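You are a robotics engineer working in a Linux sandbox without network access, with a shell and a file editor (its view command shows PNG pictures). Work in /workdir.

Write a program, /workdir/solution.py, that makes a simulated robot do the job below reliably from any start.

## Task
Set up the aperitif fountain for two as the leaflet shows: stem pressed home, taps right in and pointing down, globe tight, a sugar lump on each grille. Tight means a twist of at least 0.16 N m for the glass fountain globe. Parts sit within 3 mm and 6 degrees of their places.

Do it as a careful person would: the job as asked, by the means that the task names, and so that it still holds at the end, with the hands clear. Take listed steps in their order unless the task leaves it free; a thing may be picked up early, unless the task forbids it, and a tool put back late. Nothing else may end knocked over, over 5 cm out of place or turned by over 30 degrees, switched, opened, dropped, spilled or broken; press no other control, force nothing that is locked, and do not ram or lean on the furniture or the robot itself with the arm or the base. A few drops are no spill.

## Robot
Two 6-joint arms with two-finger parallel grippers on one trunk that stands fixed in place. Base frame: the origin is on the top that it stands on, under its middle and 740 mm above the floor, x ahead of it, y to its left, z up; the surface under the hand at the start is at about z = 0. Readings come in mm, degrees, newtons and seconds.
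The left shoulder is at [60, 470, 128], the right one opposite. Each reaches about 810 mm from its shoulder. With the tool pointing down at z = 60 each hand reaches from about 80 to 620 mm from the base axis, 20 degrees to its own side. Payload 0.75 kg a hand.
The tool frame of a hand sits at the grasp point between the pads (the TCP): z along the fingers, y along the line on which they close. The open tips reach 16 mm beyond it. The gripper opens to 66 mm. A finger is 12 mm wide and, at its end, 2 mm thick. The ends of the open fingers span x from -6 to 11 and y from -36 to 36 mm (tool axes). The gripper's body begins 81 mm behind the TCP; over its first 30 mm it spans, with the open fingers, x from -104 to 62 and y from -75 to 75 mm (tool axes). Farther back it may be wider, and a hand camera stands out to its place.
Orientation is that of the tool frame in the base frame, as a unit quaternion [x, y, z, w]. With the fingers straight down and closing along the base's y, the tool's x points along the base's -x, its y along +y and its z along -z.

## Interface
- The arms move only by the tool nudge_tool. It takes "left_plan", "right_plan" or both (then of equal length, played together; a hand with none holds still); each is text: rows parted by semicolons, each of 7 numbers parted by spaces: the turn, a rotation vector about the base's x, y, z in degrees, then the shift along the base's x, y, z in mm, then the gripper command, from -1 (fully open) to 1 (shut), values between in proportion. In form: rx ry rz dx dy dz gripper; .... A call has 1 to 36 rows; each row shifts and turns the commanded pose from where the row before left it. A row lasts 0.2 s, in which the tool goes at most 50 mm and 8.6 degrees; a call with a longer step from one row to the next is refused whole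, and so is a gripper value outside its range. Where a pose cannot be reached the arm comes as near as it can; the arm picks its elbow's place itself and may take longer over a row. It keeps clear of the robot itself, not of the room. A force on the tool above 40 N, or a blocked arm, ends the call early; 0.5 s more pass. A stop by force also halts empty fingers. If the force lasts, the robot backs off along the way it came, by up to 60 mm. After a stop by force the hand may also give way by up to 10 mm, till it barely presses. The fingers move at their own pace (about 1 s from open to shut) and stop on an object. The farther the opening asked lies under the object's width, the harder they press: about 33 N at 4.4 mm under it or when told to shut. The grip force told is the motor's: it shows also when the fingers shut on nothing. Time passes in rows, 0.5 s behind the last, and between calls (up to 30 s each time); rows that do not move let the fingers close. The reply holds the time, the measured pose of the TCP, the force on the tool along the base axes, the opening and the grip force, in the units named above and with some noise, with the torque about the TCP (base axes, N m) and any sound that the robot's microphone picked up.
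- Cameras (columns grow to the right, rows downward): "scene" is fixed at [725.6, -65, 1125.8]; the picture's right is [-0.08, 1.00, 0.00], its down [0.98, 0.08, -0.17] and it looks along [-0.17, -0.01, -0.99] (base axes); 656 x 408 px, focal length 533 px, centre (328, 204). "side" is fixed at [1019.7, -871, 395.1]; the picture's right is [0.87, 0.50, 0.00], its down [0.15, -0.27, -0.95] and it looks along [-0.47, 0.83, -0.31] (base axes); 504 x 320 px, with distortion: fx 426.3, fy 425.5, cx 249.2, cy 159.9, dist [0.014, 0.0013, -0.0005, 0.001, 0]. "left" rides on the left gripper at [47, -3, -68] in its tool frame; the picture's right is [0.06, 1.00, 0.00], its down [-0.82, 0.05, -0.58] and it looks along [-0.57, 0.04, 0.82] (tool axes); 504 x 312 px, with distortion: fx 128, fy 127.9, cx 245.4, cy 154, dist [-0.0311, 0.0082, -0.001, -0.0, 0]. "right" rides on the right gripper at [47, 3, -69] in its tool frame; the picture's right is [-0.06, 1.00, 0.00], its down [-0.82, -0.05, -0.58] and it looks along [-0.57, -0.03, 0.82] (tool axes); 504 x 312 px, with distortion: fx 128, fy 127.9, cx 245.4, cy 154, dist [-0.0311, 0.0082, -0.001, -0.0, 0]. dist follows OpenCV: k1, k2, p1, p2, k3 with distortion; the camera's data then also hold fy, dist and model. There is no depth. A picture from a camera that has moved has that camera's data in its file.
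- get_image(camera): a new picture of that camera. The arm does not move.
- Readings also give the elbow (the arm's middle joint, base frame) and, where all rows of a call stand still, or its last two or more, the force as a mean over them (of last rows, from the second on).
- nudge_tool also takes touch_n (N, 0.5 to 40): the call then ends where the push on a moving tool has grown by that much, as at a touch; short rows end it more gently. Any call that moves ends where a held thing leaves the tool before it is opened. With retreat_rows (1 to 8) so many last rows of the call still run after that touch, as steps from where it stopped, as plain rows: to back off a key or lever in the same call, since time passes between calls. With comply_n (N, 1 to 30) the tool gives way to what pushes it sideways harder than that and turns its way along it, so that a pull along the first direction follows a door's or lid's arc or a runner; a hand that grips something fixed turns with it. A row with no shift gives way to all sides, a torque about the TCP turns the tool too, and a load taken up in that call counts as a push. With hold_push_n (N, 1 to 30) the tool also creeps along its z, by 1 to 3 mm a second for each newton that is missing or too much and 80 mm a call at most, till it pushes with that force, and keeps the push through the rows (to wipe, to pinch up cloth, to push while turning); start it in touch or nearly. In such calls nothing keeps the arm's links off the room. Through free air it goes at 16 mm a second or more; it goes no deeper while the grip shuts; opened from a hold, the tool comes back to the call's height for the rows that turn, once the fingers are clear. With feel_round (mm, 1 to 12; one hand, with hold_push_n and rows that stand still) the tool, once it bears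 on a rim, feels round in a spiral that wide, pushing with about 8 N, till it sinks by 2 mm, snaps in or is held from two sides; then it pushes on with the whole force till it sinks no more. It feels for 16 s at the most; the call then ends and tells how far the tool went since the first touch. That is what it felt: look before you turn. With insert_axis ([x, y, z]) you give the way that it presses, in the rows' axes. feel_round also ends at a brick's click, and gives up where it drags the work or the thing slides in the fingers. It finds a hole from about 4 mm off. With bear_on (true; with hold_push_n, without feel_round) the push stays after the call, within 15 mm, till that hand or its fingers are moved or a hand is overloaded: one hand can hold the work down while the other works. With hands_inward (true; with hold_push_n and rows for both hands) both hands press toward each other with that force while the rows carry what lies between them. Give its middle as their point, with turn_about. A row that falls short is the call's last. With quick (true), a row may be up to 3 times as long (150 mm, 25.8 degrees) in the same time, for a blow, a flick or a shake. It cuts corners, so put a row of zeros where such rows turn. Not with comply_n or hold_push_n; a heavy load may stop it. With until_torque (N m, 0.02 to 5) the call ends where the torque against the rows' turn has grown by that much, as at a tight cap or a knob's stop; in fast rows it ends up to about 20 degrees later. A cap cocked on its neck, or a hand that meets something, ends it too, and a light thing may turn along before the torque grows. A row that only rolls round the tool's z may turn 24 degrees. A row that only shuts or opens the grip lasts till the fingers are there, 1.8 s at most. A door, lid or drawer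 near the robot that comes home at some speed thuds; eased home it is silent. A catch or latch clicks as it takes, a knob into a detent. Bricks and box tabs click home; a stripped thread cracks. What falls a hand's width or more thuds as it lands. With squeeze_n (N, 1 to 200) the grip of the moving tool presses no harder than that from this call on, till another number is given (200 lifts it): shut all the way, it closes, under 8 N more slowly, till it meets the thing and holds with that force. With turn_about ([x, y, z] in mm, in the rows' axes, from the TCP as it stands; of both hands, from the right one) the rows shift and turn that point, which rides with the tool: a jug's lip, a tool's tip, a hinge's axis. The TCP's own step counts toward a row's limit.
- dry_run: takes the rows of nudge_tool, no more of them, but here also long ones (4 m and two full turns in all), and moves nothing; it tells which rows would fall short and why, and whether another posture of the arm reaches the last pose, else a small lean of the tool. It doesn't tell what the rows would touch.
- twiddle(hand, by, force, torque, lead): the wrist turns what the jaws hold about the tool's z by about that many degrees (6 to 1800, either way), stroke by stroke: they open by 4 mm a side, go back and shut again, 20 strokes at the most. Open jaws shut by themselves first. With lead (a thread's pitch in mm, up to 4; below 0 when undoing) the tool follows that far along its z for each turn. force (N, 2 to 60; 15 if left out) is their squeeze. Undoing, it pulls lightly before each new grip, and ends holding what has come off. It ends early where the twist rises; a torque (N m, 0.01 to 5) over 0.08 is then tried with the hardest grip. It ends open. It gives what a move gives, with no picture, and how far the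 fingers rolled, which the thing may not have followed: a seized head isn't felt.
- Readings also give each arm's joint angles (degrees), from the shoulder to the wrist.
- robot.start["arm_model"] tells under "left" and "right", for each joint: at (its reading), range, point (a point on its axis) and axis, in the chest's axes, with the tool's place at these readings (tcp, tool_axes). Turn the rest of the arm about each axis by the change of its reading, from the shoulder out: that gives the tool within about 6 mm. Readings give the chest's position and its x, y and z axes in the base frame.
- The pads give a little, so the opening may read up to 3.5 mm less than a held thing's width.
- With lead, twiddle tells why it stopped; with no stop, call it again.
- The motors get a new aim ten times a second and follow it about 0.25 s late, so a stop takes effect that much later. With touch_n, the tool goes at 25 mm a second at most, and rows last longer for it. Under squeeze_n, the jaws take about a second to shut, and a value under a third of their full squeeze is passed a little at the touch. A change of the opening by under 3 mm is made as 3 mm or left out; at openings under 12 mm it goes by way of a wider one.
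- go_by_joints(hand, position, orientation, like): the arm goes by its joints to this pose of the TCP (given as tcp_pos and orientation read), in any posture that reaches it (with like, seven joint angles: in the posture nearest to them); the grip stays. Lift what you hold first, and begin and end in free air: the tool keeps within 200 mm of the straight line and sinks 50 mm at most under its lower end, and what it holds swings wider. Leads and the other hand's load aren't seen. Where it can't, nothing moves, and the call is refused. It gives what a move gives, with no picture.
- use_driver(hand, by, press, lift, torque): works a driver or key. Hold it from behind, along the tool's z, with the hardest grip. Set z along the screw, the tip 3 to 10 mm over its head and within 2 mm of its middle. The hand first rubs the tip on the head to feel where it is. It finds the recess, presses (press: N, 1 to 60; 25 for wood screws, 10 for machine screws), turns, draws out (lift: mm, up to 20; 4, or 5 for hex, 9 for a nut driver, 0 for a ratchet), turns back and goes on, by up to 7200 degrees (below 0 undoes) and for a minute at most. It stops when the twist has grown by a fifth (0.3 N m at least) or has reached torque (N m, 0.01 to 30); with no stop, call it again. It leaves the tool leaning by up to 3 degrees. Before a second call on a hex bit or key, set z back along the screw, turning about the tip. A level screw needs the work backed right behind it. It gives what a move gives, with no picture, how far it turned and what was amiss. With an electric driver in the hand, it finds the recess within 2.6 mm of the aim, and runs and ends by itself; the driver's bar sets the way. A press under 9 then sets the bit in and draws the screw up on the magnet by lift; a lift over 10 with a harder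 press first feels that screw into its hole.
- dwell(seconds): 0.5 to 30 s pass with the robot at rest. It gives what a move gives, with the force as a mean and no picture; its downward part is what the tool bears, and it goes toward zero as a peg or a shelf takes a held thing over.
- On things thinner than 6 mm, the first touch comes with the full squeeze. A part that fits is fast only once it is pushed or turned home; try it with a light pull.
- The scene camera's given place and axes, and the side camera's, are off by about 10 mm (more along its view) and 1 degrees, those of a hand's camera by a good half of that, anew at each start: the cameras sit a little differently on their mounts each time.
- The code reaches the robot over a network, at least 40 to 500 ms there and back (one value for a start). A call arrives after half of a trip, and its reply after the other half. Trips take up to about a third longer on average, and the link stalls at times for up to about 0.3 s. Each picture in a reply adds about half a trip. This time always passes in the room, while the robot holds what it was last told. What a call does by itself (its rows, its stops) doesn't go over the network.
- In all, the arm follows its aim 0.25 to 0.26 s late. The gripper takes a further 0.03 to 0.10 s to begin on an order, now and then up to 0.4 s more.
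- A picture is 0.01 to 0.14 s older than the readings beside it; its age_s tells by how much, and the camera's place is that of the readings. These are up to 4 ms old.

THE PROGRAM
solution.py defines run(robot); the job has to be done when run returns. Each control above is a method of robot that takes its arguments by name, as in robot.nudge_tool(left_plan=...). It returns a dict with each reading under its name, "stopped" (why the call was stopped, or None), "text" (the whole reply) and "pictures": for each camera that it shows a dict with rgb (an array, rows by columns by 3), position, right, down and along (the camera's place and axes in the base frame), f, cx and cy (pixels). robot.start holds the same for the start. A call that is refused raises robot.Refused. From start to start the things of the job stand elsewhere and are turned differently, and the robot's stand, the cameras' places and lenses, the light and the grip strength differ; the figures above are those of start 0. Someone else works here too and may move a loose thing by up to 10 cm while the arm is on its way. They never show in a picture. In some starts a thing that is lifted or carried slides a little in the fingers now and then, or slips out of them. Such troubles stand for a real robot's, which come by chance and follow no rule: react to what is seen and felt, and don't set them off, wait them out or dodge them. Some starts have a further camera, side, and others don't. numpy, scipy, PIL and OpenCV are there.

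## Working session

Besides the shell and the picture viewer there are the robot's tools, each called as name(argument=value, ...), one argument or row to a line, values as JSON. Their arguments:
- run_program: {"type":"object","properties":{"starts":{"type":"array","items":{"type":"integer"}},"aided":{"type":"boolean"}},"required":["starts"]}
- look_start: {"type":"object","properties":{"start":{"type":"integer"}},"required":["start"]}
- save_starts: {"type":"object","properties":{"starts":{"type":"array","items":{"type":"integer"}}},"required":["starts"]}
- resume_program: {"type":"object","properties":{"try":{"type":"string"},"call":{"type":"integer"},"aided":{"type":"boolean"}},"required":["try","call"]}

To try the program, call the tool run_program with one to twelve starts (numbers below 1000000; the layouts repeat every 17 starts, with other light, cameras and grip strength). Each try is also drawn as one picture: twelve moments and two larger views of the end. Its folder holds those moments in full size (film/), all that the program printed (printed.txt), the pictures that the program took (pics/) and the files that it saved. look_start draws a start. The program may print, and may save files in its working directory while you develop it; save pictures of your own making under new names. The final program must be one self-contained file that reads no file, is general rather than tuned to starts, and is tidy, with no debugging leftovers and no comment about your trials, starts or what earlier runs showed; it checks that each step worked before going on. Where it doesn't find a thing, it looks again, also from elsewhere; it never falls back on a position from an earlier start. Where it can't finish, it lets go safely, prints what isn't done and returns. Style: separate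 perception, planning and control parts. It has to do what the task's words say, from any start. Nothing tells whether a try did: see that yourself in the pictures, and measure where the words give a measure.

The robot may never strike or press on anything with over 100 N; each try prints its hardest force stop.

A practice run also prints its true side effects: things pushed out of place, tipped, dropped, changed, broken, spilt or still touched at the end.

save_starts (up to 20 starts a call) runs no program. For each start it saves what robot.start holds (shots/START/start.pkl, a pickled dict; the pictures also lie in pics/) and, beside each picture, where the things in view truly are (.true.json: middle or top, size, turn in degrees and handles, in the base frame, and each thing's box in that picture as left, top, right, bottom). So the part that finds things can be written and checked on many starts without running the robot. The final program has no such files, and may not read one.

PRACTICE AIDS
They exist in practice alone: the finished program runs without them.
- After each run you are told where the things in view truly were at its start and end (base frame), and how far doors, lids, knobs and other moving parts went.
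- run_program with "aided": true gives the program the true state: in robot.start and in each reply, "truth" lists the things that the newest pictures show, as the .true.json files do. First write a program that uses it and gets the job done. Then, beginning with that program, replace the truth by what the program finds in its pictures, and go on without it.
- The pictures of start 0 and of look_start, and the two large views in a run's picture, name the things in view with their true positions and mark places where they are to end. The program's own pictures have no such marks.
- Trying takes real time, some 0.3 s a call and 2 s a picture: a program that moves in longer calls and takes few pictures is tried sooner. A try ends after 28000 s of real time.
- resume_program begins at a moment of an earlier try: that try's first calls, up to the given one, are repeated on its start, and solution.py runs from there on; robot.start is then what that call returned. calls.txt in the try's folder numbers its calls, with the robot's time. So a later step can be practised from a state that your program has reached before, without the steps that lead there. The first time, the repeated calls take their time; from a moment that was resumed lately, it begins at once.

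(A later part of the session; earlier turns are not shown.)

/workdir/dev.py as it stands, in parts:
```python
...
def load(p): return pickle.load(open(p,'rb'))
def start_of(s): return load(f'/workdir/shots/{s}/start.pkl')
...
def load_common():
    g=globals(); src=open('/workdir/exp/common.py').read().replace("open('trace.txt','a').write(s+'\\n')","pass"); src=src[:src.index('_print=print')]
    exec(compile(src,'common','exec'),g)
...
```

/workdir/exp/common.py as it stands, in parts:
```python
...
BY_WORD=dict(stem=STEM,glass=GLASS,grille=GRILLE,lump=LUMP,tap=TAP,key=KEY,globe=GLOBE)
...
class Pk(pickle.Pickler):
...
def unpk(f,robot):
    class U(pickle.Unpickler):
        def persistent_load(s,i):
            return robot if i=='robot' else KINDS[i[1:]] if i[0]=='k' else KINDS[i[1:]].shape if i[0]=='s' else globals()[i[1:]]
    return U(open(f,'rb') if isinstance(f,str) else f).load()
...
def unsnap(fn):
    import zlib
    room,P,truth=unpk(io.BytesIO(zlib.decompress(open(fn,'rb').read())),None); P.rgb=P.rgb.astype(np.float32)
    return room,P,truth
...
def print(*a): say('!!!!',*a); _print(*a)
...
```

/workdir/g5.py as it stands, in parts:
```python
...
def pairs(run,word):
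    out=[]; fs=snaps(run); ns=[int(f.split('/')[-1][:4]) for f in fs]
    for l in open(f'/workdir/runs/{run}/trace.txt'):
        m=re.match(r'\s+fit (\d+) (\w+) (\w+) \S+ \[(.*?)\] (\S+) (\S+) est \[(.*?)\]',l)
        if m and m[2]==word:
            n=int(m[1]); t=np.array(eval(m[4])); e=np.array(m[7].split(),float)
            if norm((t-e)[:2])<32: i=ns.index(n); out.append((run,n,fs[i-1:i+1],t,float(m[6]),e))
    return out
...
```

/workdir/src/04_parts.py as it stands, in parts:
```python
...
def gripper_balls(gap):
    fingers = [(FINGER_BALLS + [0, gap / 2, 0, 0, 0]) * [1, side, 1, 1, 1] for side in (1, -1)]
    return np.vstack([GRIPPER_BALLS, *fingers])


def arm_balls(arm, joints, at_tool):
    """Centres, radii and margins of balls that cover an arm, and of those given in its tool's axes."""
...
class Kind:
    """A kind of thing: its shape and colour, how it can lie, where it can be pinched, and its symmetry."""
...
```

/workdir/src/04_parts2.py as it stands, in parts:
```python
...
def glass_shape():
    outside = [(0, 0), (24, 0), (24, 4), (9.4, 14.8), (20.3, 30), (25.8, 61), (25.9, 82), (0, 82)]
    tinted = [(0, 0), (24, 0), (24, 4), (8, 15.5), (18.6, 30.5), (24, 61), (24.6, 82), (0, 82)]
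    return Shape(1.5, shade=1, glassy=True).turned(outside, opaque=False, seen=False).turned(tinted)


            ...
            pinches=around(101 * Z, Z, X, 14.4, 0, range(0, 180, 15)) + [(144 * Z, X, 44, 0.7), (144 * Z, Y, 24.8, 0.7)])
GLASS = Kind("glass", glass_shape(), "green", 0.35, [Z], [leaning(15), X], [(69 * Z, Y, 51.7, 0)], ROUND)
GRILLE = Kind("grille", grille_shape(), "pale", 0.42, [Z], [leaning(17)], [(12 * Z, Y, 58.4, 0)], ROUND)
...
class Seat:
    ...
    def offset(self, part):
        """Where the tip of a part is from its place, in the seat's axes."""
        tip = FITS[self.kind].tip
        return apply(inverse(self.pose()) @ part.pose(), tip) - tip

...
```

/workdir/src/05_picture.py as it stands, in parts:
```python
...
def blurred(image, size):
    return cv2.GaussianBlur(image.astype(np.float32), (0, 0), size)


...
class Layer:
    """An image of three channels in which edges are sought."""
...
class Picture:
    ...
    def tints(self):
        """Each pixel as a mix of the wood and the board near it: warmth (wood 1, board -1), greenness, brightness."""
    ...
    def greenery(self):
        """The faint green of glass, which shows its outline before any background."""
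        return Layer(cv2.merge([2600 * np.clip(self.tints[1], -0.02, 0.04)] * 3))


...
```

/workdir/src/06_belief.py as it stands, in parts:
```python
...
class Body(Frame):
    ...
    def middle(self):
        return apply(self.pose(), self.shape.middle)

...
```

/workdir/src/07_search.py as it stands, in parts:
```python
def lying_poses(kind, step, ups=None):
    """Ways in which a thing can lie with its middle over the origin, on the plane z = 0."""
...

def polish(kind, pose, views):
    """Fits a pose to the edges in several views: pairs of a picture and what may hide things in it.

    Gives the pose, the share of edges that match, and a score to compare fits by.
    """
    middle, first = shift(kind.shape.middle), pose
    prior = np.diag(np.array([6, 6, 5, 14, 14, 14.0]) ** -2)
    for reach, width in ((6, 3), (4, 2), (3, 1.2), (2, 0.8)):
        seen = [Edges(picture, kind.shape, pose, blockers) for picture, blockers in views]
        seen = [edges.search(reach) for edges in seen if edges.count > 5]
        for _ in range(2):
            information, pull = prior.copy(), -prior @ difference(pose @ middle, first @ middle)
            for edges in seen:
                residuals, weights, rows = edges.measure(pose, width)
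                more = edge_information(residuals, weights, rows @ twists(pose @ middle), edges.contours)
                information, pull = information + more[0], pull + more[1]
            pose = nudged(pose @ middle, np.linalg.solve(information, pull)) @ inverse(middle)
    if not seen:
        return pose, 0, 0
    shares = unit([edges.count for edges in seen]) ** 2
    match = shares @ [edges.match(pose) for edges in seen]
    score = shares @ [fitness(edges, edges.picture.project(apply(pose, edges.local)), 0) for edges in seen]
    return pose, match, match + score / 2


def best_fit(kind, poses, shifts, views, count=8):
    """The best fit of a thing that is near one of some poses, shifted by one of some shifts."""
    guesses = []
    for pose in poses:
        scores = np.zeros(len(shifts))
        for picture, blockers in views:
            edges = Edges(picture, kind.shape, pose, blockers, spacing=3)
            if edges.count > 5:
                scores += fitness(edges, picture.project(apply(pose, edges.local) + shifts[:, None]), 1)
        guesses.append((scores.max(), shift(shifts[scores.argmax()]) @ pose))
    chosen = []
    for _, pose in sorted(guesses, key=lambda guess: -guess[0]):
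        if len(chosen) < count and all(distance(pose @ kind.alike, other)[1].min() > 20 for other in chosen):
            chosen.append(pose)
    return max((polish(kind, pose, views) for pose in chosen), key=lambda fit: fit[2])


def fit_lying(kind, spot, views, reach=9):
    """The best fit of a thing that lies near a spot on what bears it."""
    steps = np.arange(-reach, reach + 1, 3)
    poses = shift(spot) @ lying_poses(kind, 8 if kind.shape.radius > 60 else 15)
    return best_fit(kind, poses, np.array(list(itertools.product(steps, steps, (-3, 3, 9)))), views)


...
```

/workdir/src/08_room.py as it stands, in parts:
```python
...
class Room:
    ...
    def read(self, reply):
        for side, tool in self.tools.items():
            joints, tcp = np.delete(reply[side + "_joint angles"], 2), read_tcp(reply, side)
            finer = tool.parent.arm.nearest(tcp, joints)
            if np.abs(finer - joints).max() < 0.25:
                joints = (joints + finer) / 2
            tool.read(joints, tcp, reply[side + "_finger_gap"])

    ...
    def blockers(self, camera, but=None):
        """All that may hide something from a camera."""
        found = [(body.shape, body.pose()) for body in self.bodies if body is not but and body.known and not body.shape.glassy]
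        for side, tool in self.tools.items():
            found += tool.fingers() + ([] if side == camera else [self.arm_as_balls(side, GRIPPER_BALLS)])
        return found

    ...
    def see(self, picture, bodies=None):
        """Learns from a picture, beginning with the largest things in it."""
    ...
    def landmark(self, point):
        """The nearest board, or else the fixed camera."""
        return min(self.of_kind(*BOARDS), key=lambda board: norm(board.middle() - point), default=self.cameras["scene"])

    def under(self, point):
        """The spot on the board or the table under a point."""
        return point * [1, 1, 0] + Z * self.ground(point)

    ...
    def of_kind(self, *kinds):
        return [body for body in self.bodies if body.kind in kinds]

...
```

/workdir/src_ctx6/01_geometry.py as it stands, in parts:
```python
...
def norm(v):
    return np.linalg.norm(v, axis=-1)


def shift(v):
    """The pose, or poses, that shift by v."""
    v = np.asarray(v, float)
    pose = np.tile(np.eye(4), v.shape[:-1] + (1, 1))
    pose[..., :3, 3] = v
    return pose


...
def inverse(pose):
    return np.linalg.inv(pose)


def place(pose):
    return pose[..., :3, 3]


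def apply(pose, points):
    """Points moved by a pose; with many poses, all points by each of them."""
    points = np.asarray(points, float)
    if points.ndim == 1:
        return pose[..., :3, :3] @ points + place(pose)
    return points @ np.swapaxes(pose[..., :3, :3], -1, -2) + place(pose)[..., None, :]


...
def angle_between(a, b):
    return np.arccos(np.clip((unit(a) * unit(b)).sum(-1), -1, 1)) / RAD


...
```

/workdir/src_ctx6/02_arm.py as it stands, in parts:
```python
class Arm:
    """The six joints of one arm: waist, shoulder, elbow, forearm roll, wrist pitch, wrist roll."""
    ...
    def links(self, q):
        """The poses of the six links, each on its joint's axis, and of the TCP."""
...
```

```bash
cd /workdir && cat g5.py | head -30; grep -h "^  fit" runs/02[23]_start*/trace.txt | grep -v glass | sed 's/  */ /g' | cut -c1-130 | awk '{print}' | sort -k3,3 -s | head -70
```

```text
# dataset of glass views: (picture, blockers, truth entry, guess spot) from inspection pairs
exec(open('/workdir/dev.py').read()); load_common()
import re
def pairs(run,word):
    out=[]; fs=snaps(run); ns=[int(f.split('/')[-1][:4]) for f in fs]
    for l in open(f'/workdir/runs/{run}/trace.txt'):
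        m=re.match(r'\s+fit (\d+) (\w+) (\w+) \S+ \[(.*?)\] (\S+) (\S+) est \[(.*?)\]',l)
        if m and m[2]==word:
            n=int(m[1]); t=np.array(eval(m[4])); e=np.array(m[7].split(),float)
            if norm((t-e)[:2])<32: i=ns.index(n); out.append((run,n,fs[i-1:i+1],t,float(m[6]),e))
    return out
def views_of(fs):
    vs=[]
    for f in fs:
        room,P,T=unsnap(f); room.see(P,[b for b in room.bodies if b.kind is not GLASS]); vs.append((P,room.blockers(P.camera)))
    return room,T,vs
def offset(room,T,t):
    # belief minus truth near a point, from the plinth and boards
    o=[]
    for b in room.of_kind(PLINTH,*BOARDS):
        c=[x for x in T if 'size' in x and (x['name'].startswith('board') or 'plinth' in x['name']) and norm((b.middle()-x['centre'])[:2])<40]
        if c: o.append((norm(b.middle()-t),(b.middle()-c[0]['centre'])*[1,1,0]))
    return min(o,key=lambda x:x[0])[1] if o else np.zeros(3)
if __name__=='__main__':
    D=[]
    for run in ('023_start0','023_start1','023_start12','023_start2'):
        seen={}
        for run,n,fs,t,tilt,e in pairs(run,'glass'):
            k=tuple(t); seen[k]=seen.get(k,0)+1
            if seen[k]>3: continue
 fit 279 globe True 0.66 [331.0, -225.0, 43.0] -145.00 55 est [ 326.32 -224.13 44.95] -2.88 54.74
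 fit 264 globe True 0.65 [412.0, -268.0, 60.0] 82.00 0 est [ 408.59 -267.63 60.36] -2.78 0.05
 fit 471 globe False 0.63 [412.0, -268.0, 60.0] 82.00 0 est [ 408.04 -267.95 60.32] -4.07 0.09
 fit 554 globe True 0.34 [412.0, -268.0, 60.0] 82.00 0 est [ 404.74 -268.11 57.19] 1.53 0.57
 fit 568 globe False 0.65 [412.0, -268.0, 60.0] 82.00 0 est [ 407.65 -268.24 60.56] 3.79 0.15
 fit 706 globe True 0.66 [412.0, -268.0, 60.0] 82.00 0 est [ 407.71 -268.08 60.32] 3.03 0.05
 fit 233 grille True 0.78 [595.0, 298.0, 16.0] 170.00 0 est [586.74 304.63 17.79] -3.81 0.33
 fit 238 grille True 0.46 [654.0, -476.0, 16.0] 126.00 0 est [ 648.14 -470.84 19.78] -149.53 9.16
 fit 281 grille True 0.81 [654.0, -476.0, 16.0] 126.00 0 est [ 648.6 -470.44 15.2 ] 100.88 0.82
 fit 813 grille True 0.59 [655.0, 287.0, 16.0] 174.00 0 est [661.64 285.02 16.23] -124.39 0.15
 fit 818 grille True 0.39 [623.0, -322.0, 16.0] 89.00 0 est [ 627.93 -323.62 19.77] -118.84 9.72
 fit 861 grille True 0.35 [623.0, -322.0, 16.0] 89.00 0 est [ 628.2 -323.03 20.15] -117.90 8.96
 fit 871 grille True 0.36 [623.0, -322.0, 16.0] 89.00 0 est [ 628.34 -322.94 20.21] -116.90 9.27
 fit 881 grille True 0.77 [623.0, -322.0, 16.0] 89.00 0 est [ 628.7 -322.76 15.24] -12.63 1.31
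 fit 29 key True 0.49 [432.0, 319.0, 23.0] 96.00 0 est [425.55 313.85 22.55] 95.07 1.58
 fit 233 key False 0.29 [587.0, 366.0, 23.0] -85.00 0 est [577.87 376.6 18.24] 95.93 3.26
 fit 326 key True 0.47 [587.0, 366.0, 23.0] -85.00 0 est [579.68 374.27 20.6 ] 106.30 8.60
 fit 233 lump True 0.66 [633.0, 357.0, 14.0] -133.00 0 est [625.19 364.35 17.18] 45.35 5.48
 fit 238 lump True 0.89 [573.0, -494.0, 14.0] 40.00 0 est [ 566.4 -487.78 12.82] 40.04 0.79
 fit 281 lump True 0.91 [573.0, -494.0, 14.0] 40.00 0 est [ 566.84 -488.22 13.4 ] 39.52 1.39
 fit 321 lump True 0.79 [573.0, -494.0, 14.0] 40.00 0 est [ 567.48 -488.53 13.74] 40.49 0.35
 fit 326 lump True 0.61 [633.0, 357.0, 14.0] -133.00 0 est [626.3 364.12 14.66] 47.36 1.34
 fit 387 lump True 0.59 [468.0, 326.0, 14.0] 1.00 0 est [460.26 333.97 14.15] 2.22 1.19
 fit 813 lump True 0.82 [626.0, 367.0, 14.0] 86.00 0 est [633.2 365.52 13.94] 85.42 1.16
 fit 61 lump True 0.73 [607.0, 390.0, 14.0] 90.00 0 est [608.47 396.44 15. ] 90.13 0.23
 fit 29 stem True 0.42 [456.0, 272.0, 23.0] 65.00 92 est [450.88 266.64 24.47] 66.73 90.80
 fit 11 stem True 0.61 [402.0, 153.0, 20.0] -179.00 89 est [391.55 166.39 21.36] -179.27 88.88
 fit 27 stem True 0.64 [409.0, 263.0, 20.0] 140.00 89 est [413.26 262.65 21.24] 139.71 89.28
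 fit 11 stem True 0.58 [361.0, 328.0, 19.0] -93.00 95 est [367.55 334.86 23.62] -93.56 94.60
 fit 29 tap True 0.58 [561.0, 256.0, 18.0] 51.00 15 est [552.26 252.94 19.95] 44.62 12.54
 fit 11 tap True 0.44 [524.0, 248.0, 18.0] 93.00 15 est [513.66 259.24 18.99] 90.50 15.42
 fit 233 tap True 0.38 [524.0, 248.0, 18.0] 93.00 15 est [516.54 254.33 18.26] 89.29 15.27
 fit 321 tap True 0.55 [545.0, -421.0, 18.0] -175.00 15 est [ 539.5 -416.53 17.27] -174.56 15.68
 fit 387 tap True 0.51 [524.0, 248.0, 18.0] 93.00 15 est [516.32 255.19 18.42] 93.35 15.40
 fit 27 tap True 0.53 [530.0, 172.0, 17.0] 63.00 90 est [535.87 167.61 18.17] 60.51 92.74
 fit 253 tap True 0.76 [517.0, -240.0, 18.0] -11.00 15 est [ 522.96 -241.64 17.86] -9.23 15.18
 fit 11 tap True 0.50 [462.0, 368.0, 18.0] -58.00 15 est [466.38 373.18 21.98] -60.91 15.75
```

```bash
cd /workdir && export OMP_NUM_THREADS=1 && python3 - <<'EOF'
import re
def sub(fn,a,b,cnt=1):
    s=open(fn).read(); assert s.count(a)>=1,(fn,a); open(fn,'w').write(s.replace(a,b) if cnt==0 else s.replace(a,b,cnt))
sub('src/04_parts2.py','(8, 15.5), (18.6, 30.5), (24, 61), (24.6, 82), (0, 82)]','(8, 15.5), (18, 30.5), (23.2, 61), (24.4, 82), (0, 82)]') if 'tinted = ' in open('src/04_parts2.py').read() else sub('src/04_parts.py','(8, 15.5), (18.6, 30.5), (24, 61), (24.6, 82), (0, 82)]','(8, 15.5), (18, 30.5), (23.2, 61), (24.4, 82), (0, 82)]')
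sub('src/05_picture.py','Layer(cv2.merge([2600 * np.clip(self.tints[1], -0.02, 0.04)] * 3))','Layer(cv2.merge([3900 * blurred(np.clip(self.tints[1], -0.02, 0.05), 1)] * 3))')
sub('src/04_parts2.py','GLASS = Kind("glass", glass_shape(), "green", 0.35','GLASS = Kind("glass", glass_shape(), "green", 0.22')
EOF
cat > sub.py <<'EOF'
import glob
def sub(a,b,count=1):
    fs=[f for f in sorted(glob.glob('/workdir/src/[0-9]*.py')) if a in open(f).read()]
    assert len(fs)==1,(len(fs),a)
    s=open(fs[0]).read(); assert s.count(a)==count,(s.count(a),a); open(fs[0],'w').write(s.replace(a,b))
EOF
cat > f1.py <<'EOF'
# dataset of close-up view pairs for all kinds -> v/fits.pkl
exec(open('/workdir/g5.py').read().split("if __name__")[0])
D=[]
for run in sys.argv[1:]:
    for word,kind in BY_WORD.items():
        seen={}
        for run,n,fs,t,tilt,e in pairs(run,word):
            k=tuple(t); seen[k]=seen.get(k,0)+1
            if seen[k]>3 or t[2]>62: continue
            vs=[]
            for f in fs:
                room,P,T=unsnap(f); room.see(P,[b for b in room.bodies if b.kind is not kind or b.inspected and norm(b.middle()-e)>40])
                me=min(room.of_kind(kind),key=lambda b:norm(b.middle()-e)); me.known=False
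                lm=room.landmark(e); vs.append((P,inverse(lm.pose())@P.pose,room.blockers(P.camera)))
            for P,p,b in vs:
                P.pose=lm.pose()@p; P.rgb=P.rgb.astype(np.uint8)
            tt=min((x for x in T if 'size' in x),key=lambda x:norm(x['centre']-t))
            D.append((run,n,word,t+offset(room,T,t),tilt,tt['yaw'],room.under(e),[(P,b) for P,p,b in vs]))
Pk(open('v/fits.pkl','wb')).dump(D); print(len(D))
EOF
cat > f2.py <<'EOF'
exec(open('/workdir/dev.py').read()); load_common()
D=unpk('v/fits.pkl',None)
for run,n,word,t,tilt,yaw,spot,vs in D:
    if len(sys.argv)>1 and word not in sys.argv[1:]: continue
    for P,b in vs: P.rgb=P.rgb.astype(np.float32)
    kind=BY_WORD[word]; t0=time.time(); sp=t*[1,1,0]+Z*spot[2]+[4,-4,0]
    pose,m,sc=fit_lying(kind,sp,vs)
    print(run[:3]+'.'+run[9:],n,word,'err',(apply(pose,kind.shape.middle)-t).round(1),'tilt %d/%.1f'%(tilt,angle_between(pose[:3,2],Z)),'m %.2f %.2f'%(m,sc),'%.1fs'%(time.time()-t0),flush=True)
    for P,b in vs:
        for k in ('tints','standout','colours','greenery','hues'): P.__dict__.pop(k,None)
EOF
time python3 f1.py 023_start0 023_start1 023_start2 023_start12 && python3 f2.py > v/f2_old.txt; cat v/f2_old.txt
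```

```text
72
023.0 29 stem err [ 1.4 -0.8  3. ] tilt 92/90.5 m 0.51 1.09 2.2s
023.0 29 glass err [-0.7 -0.7  2.2] tilt 0/1.4 m 0.34 0.68 0.8s
023.0 71 glass err [-0.7 -1.8  1.5] tilt 14/13.5 m 0.45 0.90 0.7s
023.0 76 glass err [-2.7  0.6  3.6] tilt 0/6.4 m 0.39 0.76 0.7s
023.0 279 glass err [-0.3 -0.4  0.7] tilt 0/1.4 m 0.47 0.77 0.7s
023.0 316 glass err [ 0.2 -1.1 -1.1] tilt 88/88.1 m 0.50 1.02 0.7s
023.0 322 glass err [-0.5 -1.6 -0.4] tilt 88/88.8 m 0.48 1.00 0.7s
023.0 421 glass err [  2.7   4.  -11.7] tilt 83/95.2 m 0.25 0.44 0.7s
023.0 486 glass err [  3.4   5.2 -13.5] tilt 83/96.1 m 0.26 0.45 0.7s
023.0 539 glass err [  3.3   6.4 -18.1] tilt 83/94.3 m 0.22 0.41 0.7s
023.0 29 tap err [ 1.3 -2.2  1. ] tilt 15/13.3 m 0.58 1.09 1.2s
023.0 29 key err [ 0.  -0.6 -0.4] tilt 0/2.4 m 0.51 0.92 0.9s
023.0 279 globe err [1.1 0.9 2. ] tilt 55/54.9 m 0.68 0.99 1.0s
023.1 11 stem err [0.7 1.7 1.6] tilt 89/89.0 m 0.51 1.00 1.8s
023.1 55 glass err [0.1 2.  0.4] tilt 0/0.7 m 0.47 0.83 0.8s
023.1 60 glass err [0.7 0.6 0.1] tilt 15/15.9 m 0.36 0.73 0.8s
023.1 64 glass err [ 1.1 -0.6 -0.6] tilt 15/15.0 m 0.32 0.67 0.9s
023.1 70 glass err [ 1.2 -0.4  0.1] tilt 15/16.3 m 0.31 0.68 0.9s
023.1 233 grille err [ 0.2 -0.5  1.7] tilt 0/0.3 m 0.86 1.57 0.4s
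023.1 238 grille err [-0.6  1.2  2.2] tilt 0/5.8 m 0.65 1.14 0.4s
023.1 281 grille err [-0.1  1.   1.4] tilt 0/3.6 m 0.63 1.15 0.4s
023.1 233 lump err [ 0.5 -0.7  1.9] tilt 0/1.1 m 0.75 1.47 0.4s
023.1 238 lump err [-0.1  0.9 -0.7] tilt 0/1.1 m 0.79 1.37 0.4s
023.1 281 lump err [ 0.1  0.5 -0.3] tilt 0/1.1 m 0.79 1.33 0.4s
023.1 321 lump err [ 0.3  0.3 -0.2] tilt 0/2.0 m 0.72 1.16 0.4s
023.1 326 lump err [ 1.1 -0.2  0.9] tilt 0/1.7 m 0.67 1.25 0.4s
023.1 387 lump err [0.4 1.  0.2] tilt 0/1.2 m 0.69 1.32 0.4s
023.1 11 tap err [1.1 0.  0.8] tilt 15/16.3 m 0.54 1.00 1.1s
023.1 233 tap err [ 0.1 -0.2  0.8] tilt 15/14.1 m 0.51 1.05 1.2s
023.1 321 tap err [-0.1  0.9 -0.8] tilt 15/15.0 m 0.61 1.03 1.2s
023.1 387 tap err [0.8 0.4 0.3] tilt 15/15.2 m 0.49 0.96 1.3s
023.1 233 key err [ 0.8 -0.2  0.5] tilt 0/1.4 m 0.31 0.70 0.9s
023.1 326 key err [ 0.6 -0.5 -1.9] tilt 0/1.2 m 0.36 0.66 0.9s
023.2 11 stem err [1.8 0.7 7.6] tilt 95/91.5 m 0.30 0.70 1.6s
023.2 61 glass err [-1.   1.5  0.8] tilt 17/14.9 m 0.46 0.88 0.7s
023.2 66 glass err [-0.3  0.2  0.7] tilt 0/2.2 m 0.41 0.74 0.7s
023.2 94 glass err [ 1.1 -0.4 -0.1] tilt 0/1.8 m 0.41 0.78 0.7s
023.2 137 glass err [ 2.5 -1.1 -0.3] tilt 0/0.9 m 0.35 0.68 0.7s
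023.2 61 lump err [-0.4  1.1  1.8] tilt 0/0.5 m 0.69 1.46 0.4s
023.2 11 tap err [-0.6 -0.2  3.6] tilt 15/15.5 m 0.55 1.09 1.1s
023.2 264 globe err [-1.  -0.5  0.4] tilt 0/0.1 m 0.63 1.05 1.5s
023.2 471 globe err [ -8.7  -1.  -12.5] tilt 0/63.2 m 0.28 0.64 1.0s
023.2 554 globe err [-4.3 -0.5 -2.5] tilt 0/0.6 m 0.42 0.74 0.9s
023.12 27 stem err [ 0.8 -0.2  0.6] tilt 89/89.1 m 0.60 1.20 2.1s
023.12 27 glass err [-0.   0.4  0.7] tilt 0/0.9 m 0.37 0.62 0.9s
023.12 72 glass err [-0.3  1.7 -0.2] tilt 0/0.8 m 0.39 0.76 1.0s
023.12 89 glass err [-0.9 -0.1  1.4] tilt 0/0.5 m 0.44 0.80 0.9s
023.12 121 glass err [-0.   2.4 -0.5] tilt 0/0.9 m 0.37 0.65 0.9s
023.12 181 glass err [ 0.5 -0.5  1.4] tilt 0/0.8 m 0.41 0.74 0.7s
023.12 194 glass err [0.5 1.9 0.5] tilt 0/2.1 m 0.39 0.75 0.7s
023.12 204 glass err [-2.1 -6.   7.2] tilt 0/11.8 m 0.38 0.70 0.7s
023.12 253 glass err [ 0.9 -0.  -0.2] tilt 0/1.1 m 0.41 0.81 0.7s
023.12 307 glass err [-1.7 -1.   2.3] tilt 0/6.9 m 0.36 0.66 0.7s
023.12 311 glass err [-0.1 -0.2  1.1] tilt 0/1.4 m 0.34 0.64 0.7s
023.12 320 glass err [ 0.2  1.8 -0.4] tilt 0/0.6 m 0.30 0.61 0.7s
023.12 366 glass err [-4.1 -6.4  6.4] tilt 0/13.9 m 0.27 0.53 0.7s
023.12 379 glass err [ 0.7  1.9 -0.1] tilt 0/0.1 m 0.29 0.57 0.7s
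023.12 389 glass err [-0.6  0.5  1.1] tilt 0/1.3 m 0.45 0.81 0.7s
023.12 544 glass err [ 0.9  2.5 -0.4] tilt 0/0.1 m 0.36 0.66 1.6s
023.12 548 glass err [-1.  -0.2  2.1] tilt 0/4.4 m 0.35 0.64 1.0s
023.12 557 glass err [ 0.4  2.1 -0.6] tilt 0/0.6 m 0.33 0.61 1.3s
023.12 567 glass err [ 0.3  1.7 -0.1] tilt 0/1.6 m 0.37 0.66 1.2s
023.12 603 glass err [-0.3  2.   0.6] tilt 0/0.2 m 0.31 0.60 0.8s
023.12 616 glass err [-0.7 -5.6 10.1] tilt 0/12.3 m 0.29 0.57 0.8s
023.12 655 glass err [0.  1.1 0.6] tilt 0/1.0 m 0.32 0.61 0.8s
023.12 813 grille err [-0.2  0.3  7.2] tilt 0/6.7 m 0.56 1.16 0.4s
023.12 818 grille err [ 0.4 -0.7 -0.7] tilt 0/0.9 m 0.74 1.32 0.4s
023.12 861 grille err [-0.3 -0.5  4. ] tilt 0/9.4 m 0.57 1.18 0.4s
023.12 871 grille err [ 0.3 -0.2  1. ] tilt 0/2.1 m 0.71 1.36 0.4s
023.12 813 lump err [1.  0.  0.4] tilt 0/0.3 m 0.72 1.51 0.5s
023.12 27 tap err [ 2.7 -4.4  0.6] tilt 90/93.2 m 0.52 0.96 1.0s
023.12 253 tap err [ 0.2 -1.4 -0.4] tilt 15/15.4 m 0.59 1.25 1.1s
real	0m24.394s
user	0m21.250s
sys	0m3.024s
```

```bash
cd /workdir && export OMP_NUM_THREADS=1 && python3 - <<'EOF'
from sub import sub
sub('''def polish(kind, pose, views):''','''FREE, FIRM = np.array([[6, 6, 5, 14, 14, 14], [6, 6, 1, 0.6, 0.6, 14]])    # how far a fit may stray from its first pose


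def polish(kind, pose, views, spread=FREE):''')
sub('''prior = np.diag(np.array([6, 6, 5, 14, 14, 14.0]) ** -2)''','''prior = np.diag(spread ** -2)''')
sub('''def best_fit(kind, poses, shifts, views, count=8):''','''def best_fit(kind, poses, shifts, views, count=8, spread=FREE):''')
sub('''return max((polish(kind, pose, views) for pose in chosen)''','''return max((polish(kind, pose, views, spread) for pose in chosen)''')
sub('''    """The best fit of a thing that lies near a spot on what bears it."""
    steps = np.arange(-reach, reach + 1, 3)
    poses = shift(spot) @ lying_poses(kind, 8 if kind.shape.radius > 60 else 15)
    return best_fit(kind, poses, np.array(list(itertools.product(steps, steps, (-3, 3, 9)))), views)
''','''    """The best fit of a thing near a spot: lying firmly on it, unless a leaning or raised pose is clearly better."""
    def fit(ups, heights, count, spread):
        poses = shift(spot) @ lying_poses(kind, 8 if kind.shape.radius > 60 else 15, ups)
        steps = np.arange(-reach, reach + 1, 3)
        return best_fit(kind, poses, np.array(list(itertools.product(steps, steps, heights))), views, count, spread)

    firm, free = fit(kind.rests, [0], 4, FIRM), fit(kind.ups, [0, 4, 9], 8, FREE)
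    return firm if firm[2] > free[2] - 0.04 else free
''')
EOF
sed -i 's/pose,m,sc=fit_lying(kind,sp,vs)/pose,m,sc=fit_lying(kind,sp,vs,12)/' f2.py; python3 f2.py > v/f2_new.txt; paste <(cut -d' ' -f1- v/f2_old.txt | sed 's/  */ /g; s/ [0-9.]*s$//' | awk '{printf "%-72s\n",$0}') <(sed 's/.*err//; s/  */ /g' v/f2_new.txt) | grep -v "lump"
```

```text
023.0 29 stem err [ 1.4 -0.8 3. ] tilt 92/90.5 m 0.51 1.09              	 [ 1.5 -0.7 2.1] tilt 92/91.0 m 0.53 1.12 4.6s
023.0 29 glass err [-0.7 -0.7 2.2] tilt 0/1.4 m 0.34 0.68               	 [-0.3 -1.1 1.7] tilt 0/0.2 m 0.33 0.67 1.6s
023.0 71 glass err [-0.7 -1.8 1.5] tilt 14/13.5 m 0.45 0.90             	 [-0.5 -1.6 1.4] tilt 14/13.6 m 0.46 0.90 1.6s
023.0 76 glass err [-2.7 0.6 3.6] tilt 0/6.4 m 0.39 0.76                	 [ 2.4 -0.1 -1.4] tilt 0/0.8 m 0.41 0.83 1.3s
023.0 279 glass err [-0.3 -0.4 0.7] tilt 0/1.4 m 0.47 0.77              	 [0.6 0.1 0. ] tilt 0/1.0 m 0.44 0.72 0.9s
023.0 316 glass err [ 0.2 -1.1 -1.1] tilt 88/88.1 m 0.50 1.02           	 [ 0.3 -1.1 -1. ] tilt 88/88.1 m 0.49 1.02 0.9s
023.0 322 glass err [-0.5 -1.6 -0.4] tilt 88/88.8 m 0.48 1.00           	 [-0.6 -1.7 -0.4] tilt 88/88.7 m 0.48 0.99 0.9s
023.0 421 glass err [ 2.7 4. -11.7] tilt 83/95.2 m 0.25 0.44            	 [ 3.3 4.6 -11.9] tilt 83/97.3 m 0.30 0.48 0.9s
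023.0 486 glass err [ 3.4 5.2 -13.5] tilt 83/96.1 m 0.26 0.45           	 [ 2.4 4.6 -11. ] tilt 83/95.4 m 0.28 0.48 0.9s
023.0 539 glass err [ 3.3 6.4 -18.1] tilt 83/94.3 m 0.22 0.41           	 [ 3.6 5. -15.3] tilt 83/89.7 m 0.25 0.44 0.8s
023.0 29 tap err [ 1.3 -2.2 1. ] tilt 15/13.3 m 0.58 1.09               	 [ 0.7 -1.2 0.8] tilt 15/14.7 m 0.59 1.13 1.8s
023.0 29 key err [ 0. -0.6 -0.4] tilt 0/2.4 m 0.51 0.92                 	 [ 0.1 -0.6 -0.4] tilt 0/2.3 m 0.52 0.93 1.3s
023.0 279 globe err [1.1 0.9 2. ] tilt 55/54.9 m 0.68 0.99              	 [1. 0.9 2.1] tilt 55/54.9 m 0.67 0.98 1.5s
023.1 11 stem err [0.7 1.7 1.6] tilt 89/89.0 m 0.51 1.00                	 [0.6 1.5 2. ] tilt 89/89.1 m 0.49 0.99 2.9s
023.1 55 glass err [0.1 2. 0.4] tilt 0/0.7 m 0.47 0.83                  	 [0. 1.9 0.4] tilt 0/0.6 m 0.48 0.85 1.0s
023.1 60 glass err [0.7 0.6 0.1] tilt 15/15.9 m 0.36 0.73               	 [ 0.8 0.6 -0. ] tilt 15/16.2 m 0.36 0.72 1.4s
023.1 64 glass err [ 1.1 -0.6 -0.6] tilt 15/15.0 m 0.32 0.67            	 [ 1.2 -0.7 -0.8] tilt 15/15.4 m 0.33 0.68 1.4s
023.1 70 glass err [ 1.2 -0.4 0.1] tilt 15/16.3 m 0.31 0.68             	 [ 1.4 -0.2 -0.1] tilt 15/15.9 m 0.32 0.69 1.1s
023.1 233 grille err [ 0.2 -0.5 1.7] tilt 0/0.3 m 0.86 1.57             	 [ 0.2 -0.5 1.7] tilt 0/0.2 m 0.87 1.57 0.4s
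023.1 238 grille err [-0.6 1.2 2.2] tilt 0/5.8 m 0.65 1.14              	 [-0.4 0.7 -0.4] tilt 0/1.4 m 0.77 1.28 0.4s
023.1 281 grille err [-0.1 1. 1.4] tilt 0/3.6 m 0.63 1.15               	 [-0.1 0.7 -0.5] tilt 0/1.4 m 0.82 1.35 0.4s
023.1 11 tap err [1.1 0. 0.8] tilt 15/16.3 m 0.54 1.00                  	 [ 0.6 -0. 0.9] tilt 15/15.1 m 0.52 0.97 1.7s
023.1 233 tap err [ 0.1 -0.2 0.8] tilt 15/14.1 m 0.51 1.05              	 [ 0. -0. 0.8] tilt 15/14.6 m 0.50 1.03 2.2s
023.1 321 tap err [-0.1 0.9 -0.8] tilt 15/15.0 m 0.61 1.03              	 [ 0. 0.6 -0.4] tilt 15/14.7 m 0.62 1.04 2.1s
023.1 387 tap err [0.8 0.4 0.3] tilt 15/15.2 m 0.49 0.96                	 [0.6 0.4 0.3] tilt 15/14.9 m 0.48 0.92 2.4s
023.1 233 key err [ 0.8 -0.2 0.5] tilt 0/1.4 m 0.31 0.70                	 [ 0.7 -0.3 0.4] tilt 0/1.4 m 0.31 0.71 1.6s
023.1 326 key err [ 0.6 -0.5 -1.9] tilt 0/1.2 m 0.36 0.66               	 [ 0.8 -0.5 -0.6] tilt 0/2.0 m 0.38 0.68 1.5s
023.2 11 stem err [1.8 0.7 7.6] tilt 95/91.5 m 0.30 0.70                	 [1. 0.8 1.6] tilt 95/90.7 m 0.38 0.73 2.6s
023.2 61 glass err [-1. 1.5 0.8] tilt 17/14.9 m 0.46 0.88               	 [-0.9 1.5 0.6] tilt 17/15.1 m 0.46 0.87 0.9s
023.2 66 glass err [-0.3 0.2 0.7] tilt 0/2.2 m 0.41 0.74                	 [0. 0.2 0.5] tilt 0/1.4 m 0.41 0.76 0.9s
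023.2 94 glass err [ 1.1 -0.4 -0.1] tilt 0/1.8 m 0.41 0.78              	 [ 1.6 -0.5 -0.7] tilt 0/0.8 m 0.39 0.77 1.0s
023.2 137 glass err [ 2.5 -1.1 -0.3] tilt 0/0.9 m 0.35 0.68             	 [ 2.8 -0.9 -0.3] tilt 0/0.5 m 0.36 0.69 0.9s
023.2 11 tap err [-0.6 -0.2 3.6] tilt 15/15.5 m 0.55 1.09               	 [-0.4 0. 2.9] tilt 15/15.0 m 0.53 1.07 1.8s
023.2 264 globe err [-1. -0.5 0.4] tilt 0/0.1 m 0.63 1.05               	 [-1. -0.5 0.4] tilt 0/0.1 m 0.63 1.04 1.5s
023.2 471 globe err [ -8.7 -1. -12.5] tilt 0/63.2 m 0.28 0.64           	 [-5. 3.3 2.1] tilt 0/1.8 m 0.48 0.86 1.1s
023.2 554 globe err [-4.3 -0.5 -2.5] tilt 0/0.6 m 0.42 0.74             	 [-0.8 -0.1 0.3] tilt 0/0.1 m 0.61 1.03 1.4s
023.12 27 stem err [ 0.8 -0.2 0.6] tilt 89/89.1 m 0.60 1.20             	 [ 0.7 -0.1 0.9] tilt 89/89.5 m 0.59 1.20 2.8s
023.12 27 glass err [-0. 0.4 0.7] tilt 0/0.9 m 0.37 0.62                	 [0.3 0.8 0.1] tilt 0/0.5 m 0.36 0.60 0.8s
023.12 72 glass err [-0.3 1.7 -0.2] tilt 0/0.8 m 0.39 0.76              	 [-0.1 1.9 -0.3] tilt 0/0.6 m 0.38 0.76 0.9s
023.12 89 glass err [-0.9 -0.1 1.4] tilt 0/0.5 m 0.44 0.80              	 [-0.8 0.1 1.3] tilt 0/0.3 m 0.43 0.79 1.1s
023.12 121 glass err [-0. 2.4 -0.5] tilt 0/0.9 m 0.37 0.65              	 [-0. 2.4 -0.5] tilt 0/0.5 m 0.37 0.67 1.0s
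023.12 181 glass err [ 0.5 -0.5 1.4] tilt 0/0.8 m 0.41 0.74             	 [ 0.7 -0.3 1.4] tilt 0/0.5 m 0.42 0.75 1.0s
023.12 194 glass err [0.5 1.9 0.5] tilt 0/2.1 m 0.39 0.75               	 [0.6 1.7 0.3] tilt 0/1.5 m 0.40 0.75 1.0s
023.12 204 glass err [-2.1 -6. 7.2] tilt 0/11.8 m 0.38 0.70             	 [ 0.4 2.3 -0.2] tilt 0/0.8 m 0.41 0.74 0.9s
023.12 253 glass err [ 0.9 -0. -0.2] tilt 0/1.1 m 0.41 0.81             	 [ 1.3 -0.2 -0.3] tilt 0/0.9 m 0.41 0.81 1.0s
023.12 307 glass err [-1.7 -1. 2.3] tilt 0/6.9 m 0.36 0.66              	 [-0.3 1.3 -0.9] tilt 0/1.6 m 0.39 0.70 0.9s
023.12 311 glass err [-0.1 -0.2 1.1] tilt 0/1.4 m 0.34 0.64             	 [ 0. -0.1 0.9] tilt 0/1.4 m 0.34 0.64 1.0s
023.12 320 glass err [ 0.2 1.8 -0.4] tilt 0/0.6 m 0.30 0.61             	 [ 0.3 1.8 -0.4] tilt 0/0.2 m 0.30 0.60 0.9s
023.12 366 glass err [-4.1 -6.4 6.4] tilt 0/13.9 m 0.27 0.53            	 [ 0.5 2. -0.5] tilt 0/0.3 m 0.32 0.63 0.9s
023.12 379 glass err [ 0.7 1.9 -0.1] tilt 0/0.1 m 0.29 0.57             	 [ 0.4 1.7 -0.5] tilt 0/0.6 m 0.30 0.58 0.9s
023.12 389 glass err [-0.6 0.5 1.1] tilt 0/1.3 m 0.45 0.81              	 [ 0.1 2.5 -0. ] tilt 0/0.7 m 0.45 0.83 0.9s
023.12 544 glass err [ 0.9 2.5 -0.4] tilt 0/0.1 m 0.36 0.66             	 [ 0.9 2.5 -0.4] tilt 0/0.2 m 0.35 0.65 0.9s
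023.12 548 glass err [-1. -0.2 2.1] tilt 0/4.4 m 0.35 0.64              	 [ 0. 1.5 -0.1] tilt 0/0.6 m 0.38 0.66 1.0s
023.12 557 glass err [ 0.4 2.1 -0.6] tilt 0/0.6 m 0.33 0.61             	 [ 0.5 2.2 -0.5] tilt 0/0.3 m 0.33 0.62 0.9s
023.12 567 glass err [ 0.3 1.7 -0.1] tilt 0/1.6 m 0.37 0.66             	 [ 0.5 1.9 -0.2] tilt 0/1.0 m 0.38 0.67 1.0s
023.12 603 glass err [-0.3 2. 0.6] tilt 0/0.2 m 0.31 0.60               	 [-0.3 2.3 0.3] tilt 0/0.2 m 0.30 0.59 1.2s
023.12 616 glass err [-0.7 -5.6 10.1] tilt 0/12.3 m 0.29 0.57           	 [0.3 1.8 0. ] tilt 0/0.6 m 0.38 0.71 1.0s
023.12 655 glass err [0. 1.1 0.6] tilt 0/1.0 m 0.32 0.61                	 [-0. 1.5 0.1] tilt 0/0.7 m 0.33 0.61 1.0s
023.12 813 grille err [-0.2 0.3 7.2] tilt 0/6.7 m 0.56 1.16             	 [ 0.7 -0.6 0.4] tilt 0/0.2 m 0.73 1.30 0.8s
023.12 818 grille err [ 0.4 -0.7 -0.7] tilt 0/0.9 m 0.74 1.32           	 [ 0.4 -0.7 -0.6] tilt 0/0.6 m 0.74 1.32 0.7s
023.12 861 grille err [-0.3 -0.5 4. ] tilt 0/9.4 m 0.57 1.18            	 [ 0.4 -0.5 -0.6] tilt 0/1.1 m 0.77 1.37 0.6s
023.12 871 grille err [ 0.3 -0.2 1. ] tilt 0/2.1 m 0.71 1.36            	 [ 0.5 -0.4 -0.7] tilt 0/1.0 m 0.75 1.36 1.0s
023.12 27 tap err [ 2.7 -4.4 0.6] tilt 90/93.2 m 0.52 0.96              	 [ 1.9 -1.6 0.9] tilt 90/90.1 m 0.51 0.99 2.4s
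023.12 253 tap err [ 0.2 -1.4 -0.4] tilt 15/15.4 m 0.59 1.25            	 [ 0.1 -1. -0.1] tilt 15/14.8 m 0.57 1.22 3.3s
```

```bash
cd /workdir && export OMP_NUM_THREADS=1 && sed -n 283,297p runs/023_start0/trace.txt | sed 's/  */ /g' | cut -c1-220; python3 - <<'EOF'
exec(open('/workdir/dev.py').read())
L=load('runs/023_start0/log.pkl'); st=start_of(0); arm=Arm(st,'right'); print(arm.limits.T,arm.bend)
for n,name,k,r in L:
    if n in(290,291,292):
        print(n,name,r.get('right_joint angles'),r.get('right_tcp_pos'),r['stopped']); 
        if n==291:
            print(r['text'])
            q=np.delete(r['right_joint angles'],2); c,rad,m=arm_balls(arm,q,gripper_balls(30))
            print([place(l) for l in arm.links(q)])
            print(np.column_stack([norm((c-arm.shoulder)[:,:2]),c[:,2],rad])[6:30].round(0).T)
EOF
```

```text
 glide 287 r miss [-0.4 0.6 -0.1 0.3 0. 0.4] push 0.00 F [-2.1 -1.5 1.5] T [-0.02 0.06 -0.02] gap 66.10 sur [-0. 0.32 -0.38 0.56 0.12 -0.4 ]
 settle 287 r 0.7 [-0.4 0.6 -0.1 0.3 0. 0.4]
 jaws 288 (0, 18) gap 49.80 grip 16.20
 glide 289 r miss [-0.5 -0. 0.4 0.4 0. 0.5] push 0.00 F [ 0.1 0.3 -4.1] T [0.04 0.06 0.1 ] gap 49.80 sur [ 0.13 -0.35 -0.91 0.84 0.65 -0.66]
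 look 290 right board:0.75 board:0.69 plinth:0.65 stem:0.63 globe:0.65 tap:0.67 glass:0.48 glass:0.46 (1.0s)
lifted 290 glass [-0.4 4.2 -0.6 -1.5 0. -0.4] 0.48 [261.0, -287.0, 86.0] 134.00 0 est [ 254.28 -287.88 88.41] -78.40 1.17
 # 291 ["right hand out of reach, approached as far as the arm can: row 9 (row 9: the arm would meet the robot's body; short by 18.0 mm and 6.0 degrees)"]
 # 292 ['stops so far: 1, the hardest at 40 N', 'stopped in row 27 (right hand): the force on the tool passed its limit at 40 N (the readings are from after the stop); the commanded pose is now the measured one']
!!!! Trouble: the right arm met something on its way.
== checkpoint 292 recover
 # 293 ['stops so far: 1, the hardest at 40 N']
 # 294 ['stops so far: 1, the hardest at 40 N']
 # 295 ['stops so far: 1, the hardest at 40 N']
 # 296 ['stops so far: 1, the hardest at 40 N']
 # 297 ['stops so far: 1, the hardest at 40 N']
[[-175. -104.    2. -175. -105. -175.]
 [ 175.   70.  178.  175.  126.  175.]] 11.228195177402732
290 get_image None None None
291 nudge_tool [66.5, -17.0, 0.0, 157.8, -56.6, 79.8, -43.1] [249.4, -445.9, 104.2] None
t: 588.1
left_tcp_pos: [341.1, 471.2, 285.3]
left_orientation: [-0.001, 0.996, 0.002, 0.09]
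left_contact_force: [-0.5, 0.3, 0.3]
left_ft_torque: [0.01, -0.02, -0.03]
left_finger_gap: 23.6
left_gripper_force: 0.1
left_joint angles: [-0.1, -20.7, 0.0, 100.6, -0.2, 89.8, 0.0]
left_elbow: [10.0, 469.8, 430.2]
right_tcp_pos: [249.4, -445.9, 104.2]
right_orientation: [0.813, -0.28, 0.462, 0.216]
right_contact_force: [0.3, 0.2, 0.7]
right_ft_torque: [0.06, 0.03, 0.05]
right_finger_gap: 49.8
right_gripper_force: 16.1
right_joint angles: [66.5, -17.0, 0.0, 157.8, -56.6, 79.8, -43.1]
right_elbow: [48.0, -498.1, 432.1]
right hand out of reach, approached as far as the arm can: row 9 (row 9: the arm would meet the robot's body; short by 18.0 mm and 6.0 degrees)
right joints allow a turn about the tool's z of: [40.0, 0.0]
chest position: [-0.1, 0.0, 127.9]
chest axes: [[1.0, 0.0, 0.0], [0.0, 1.0, 0.0], [0.0, 0.0, 1.0]]
[array([  59.9, -470. ,  127.9]), array([  59.9, -470. ,  127.9]), array([  47.63, -498.21,  432.23]), array([ 123.24, -324.32,  199.74]), array([ 123.24, -324.32,  199.74]), array([ 123.24, -324.32,  199.74]), array([ 249.27, -446.21,  103.9 ])]
[[  2.  20.  43.  66.  89. 111. 134. 213. 189. 165. 142. 119.  97. 140. 143. 173. 164. 149. 150. 159. 187. 190. 184. 187.]
 [397. 369. 342. 314. 286. 258. 230. 142. 145. 147. 149. 151. 154.  82. 114. 186. 177. 164. 181. 200.  98. 103. 100. 105.]
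 [ 34.  34.  34.  34.  34.  34.  34.  20.  20.  20.  20.  20.  20.  28.  22.  14.  11.  32.  30.  36.   2.   2.   3.   3.]]
292 nudge_tool [47.9, 31.0, 0.0, 82.8, 14.4, 58.1, -28.6] [370.8, -63.0, 40.7] stopped in row 27 (right hand): the force on the tool passed its limit at 40 N (the readings are from after the stop); the commanded pose is now the measured one
```

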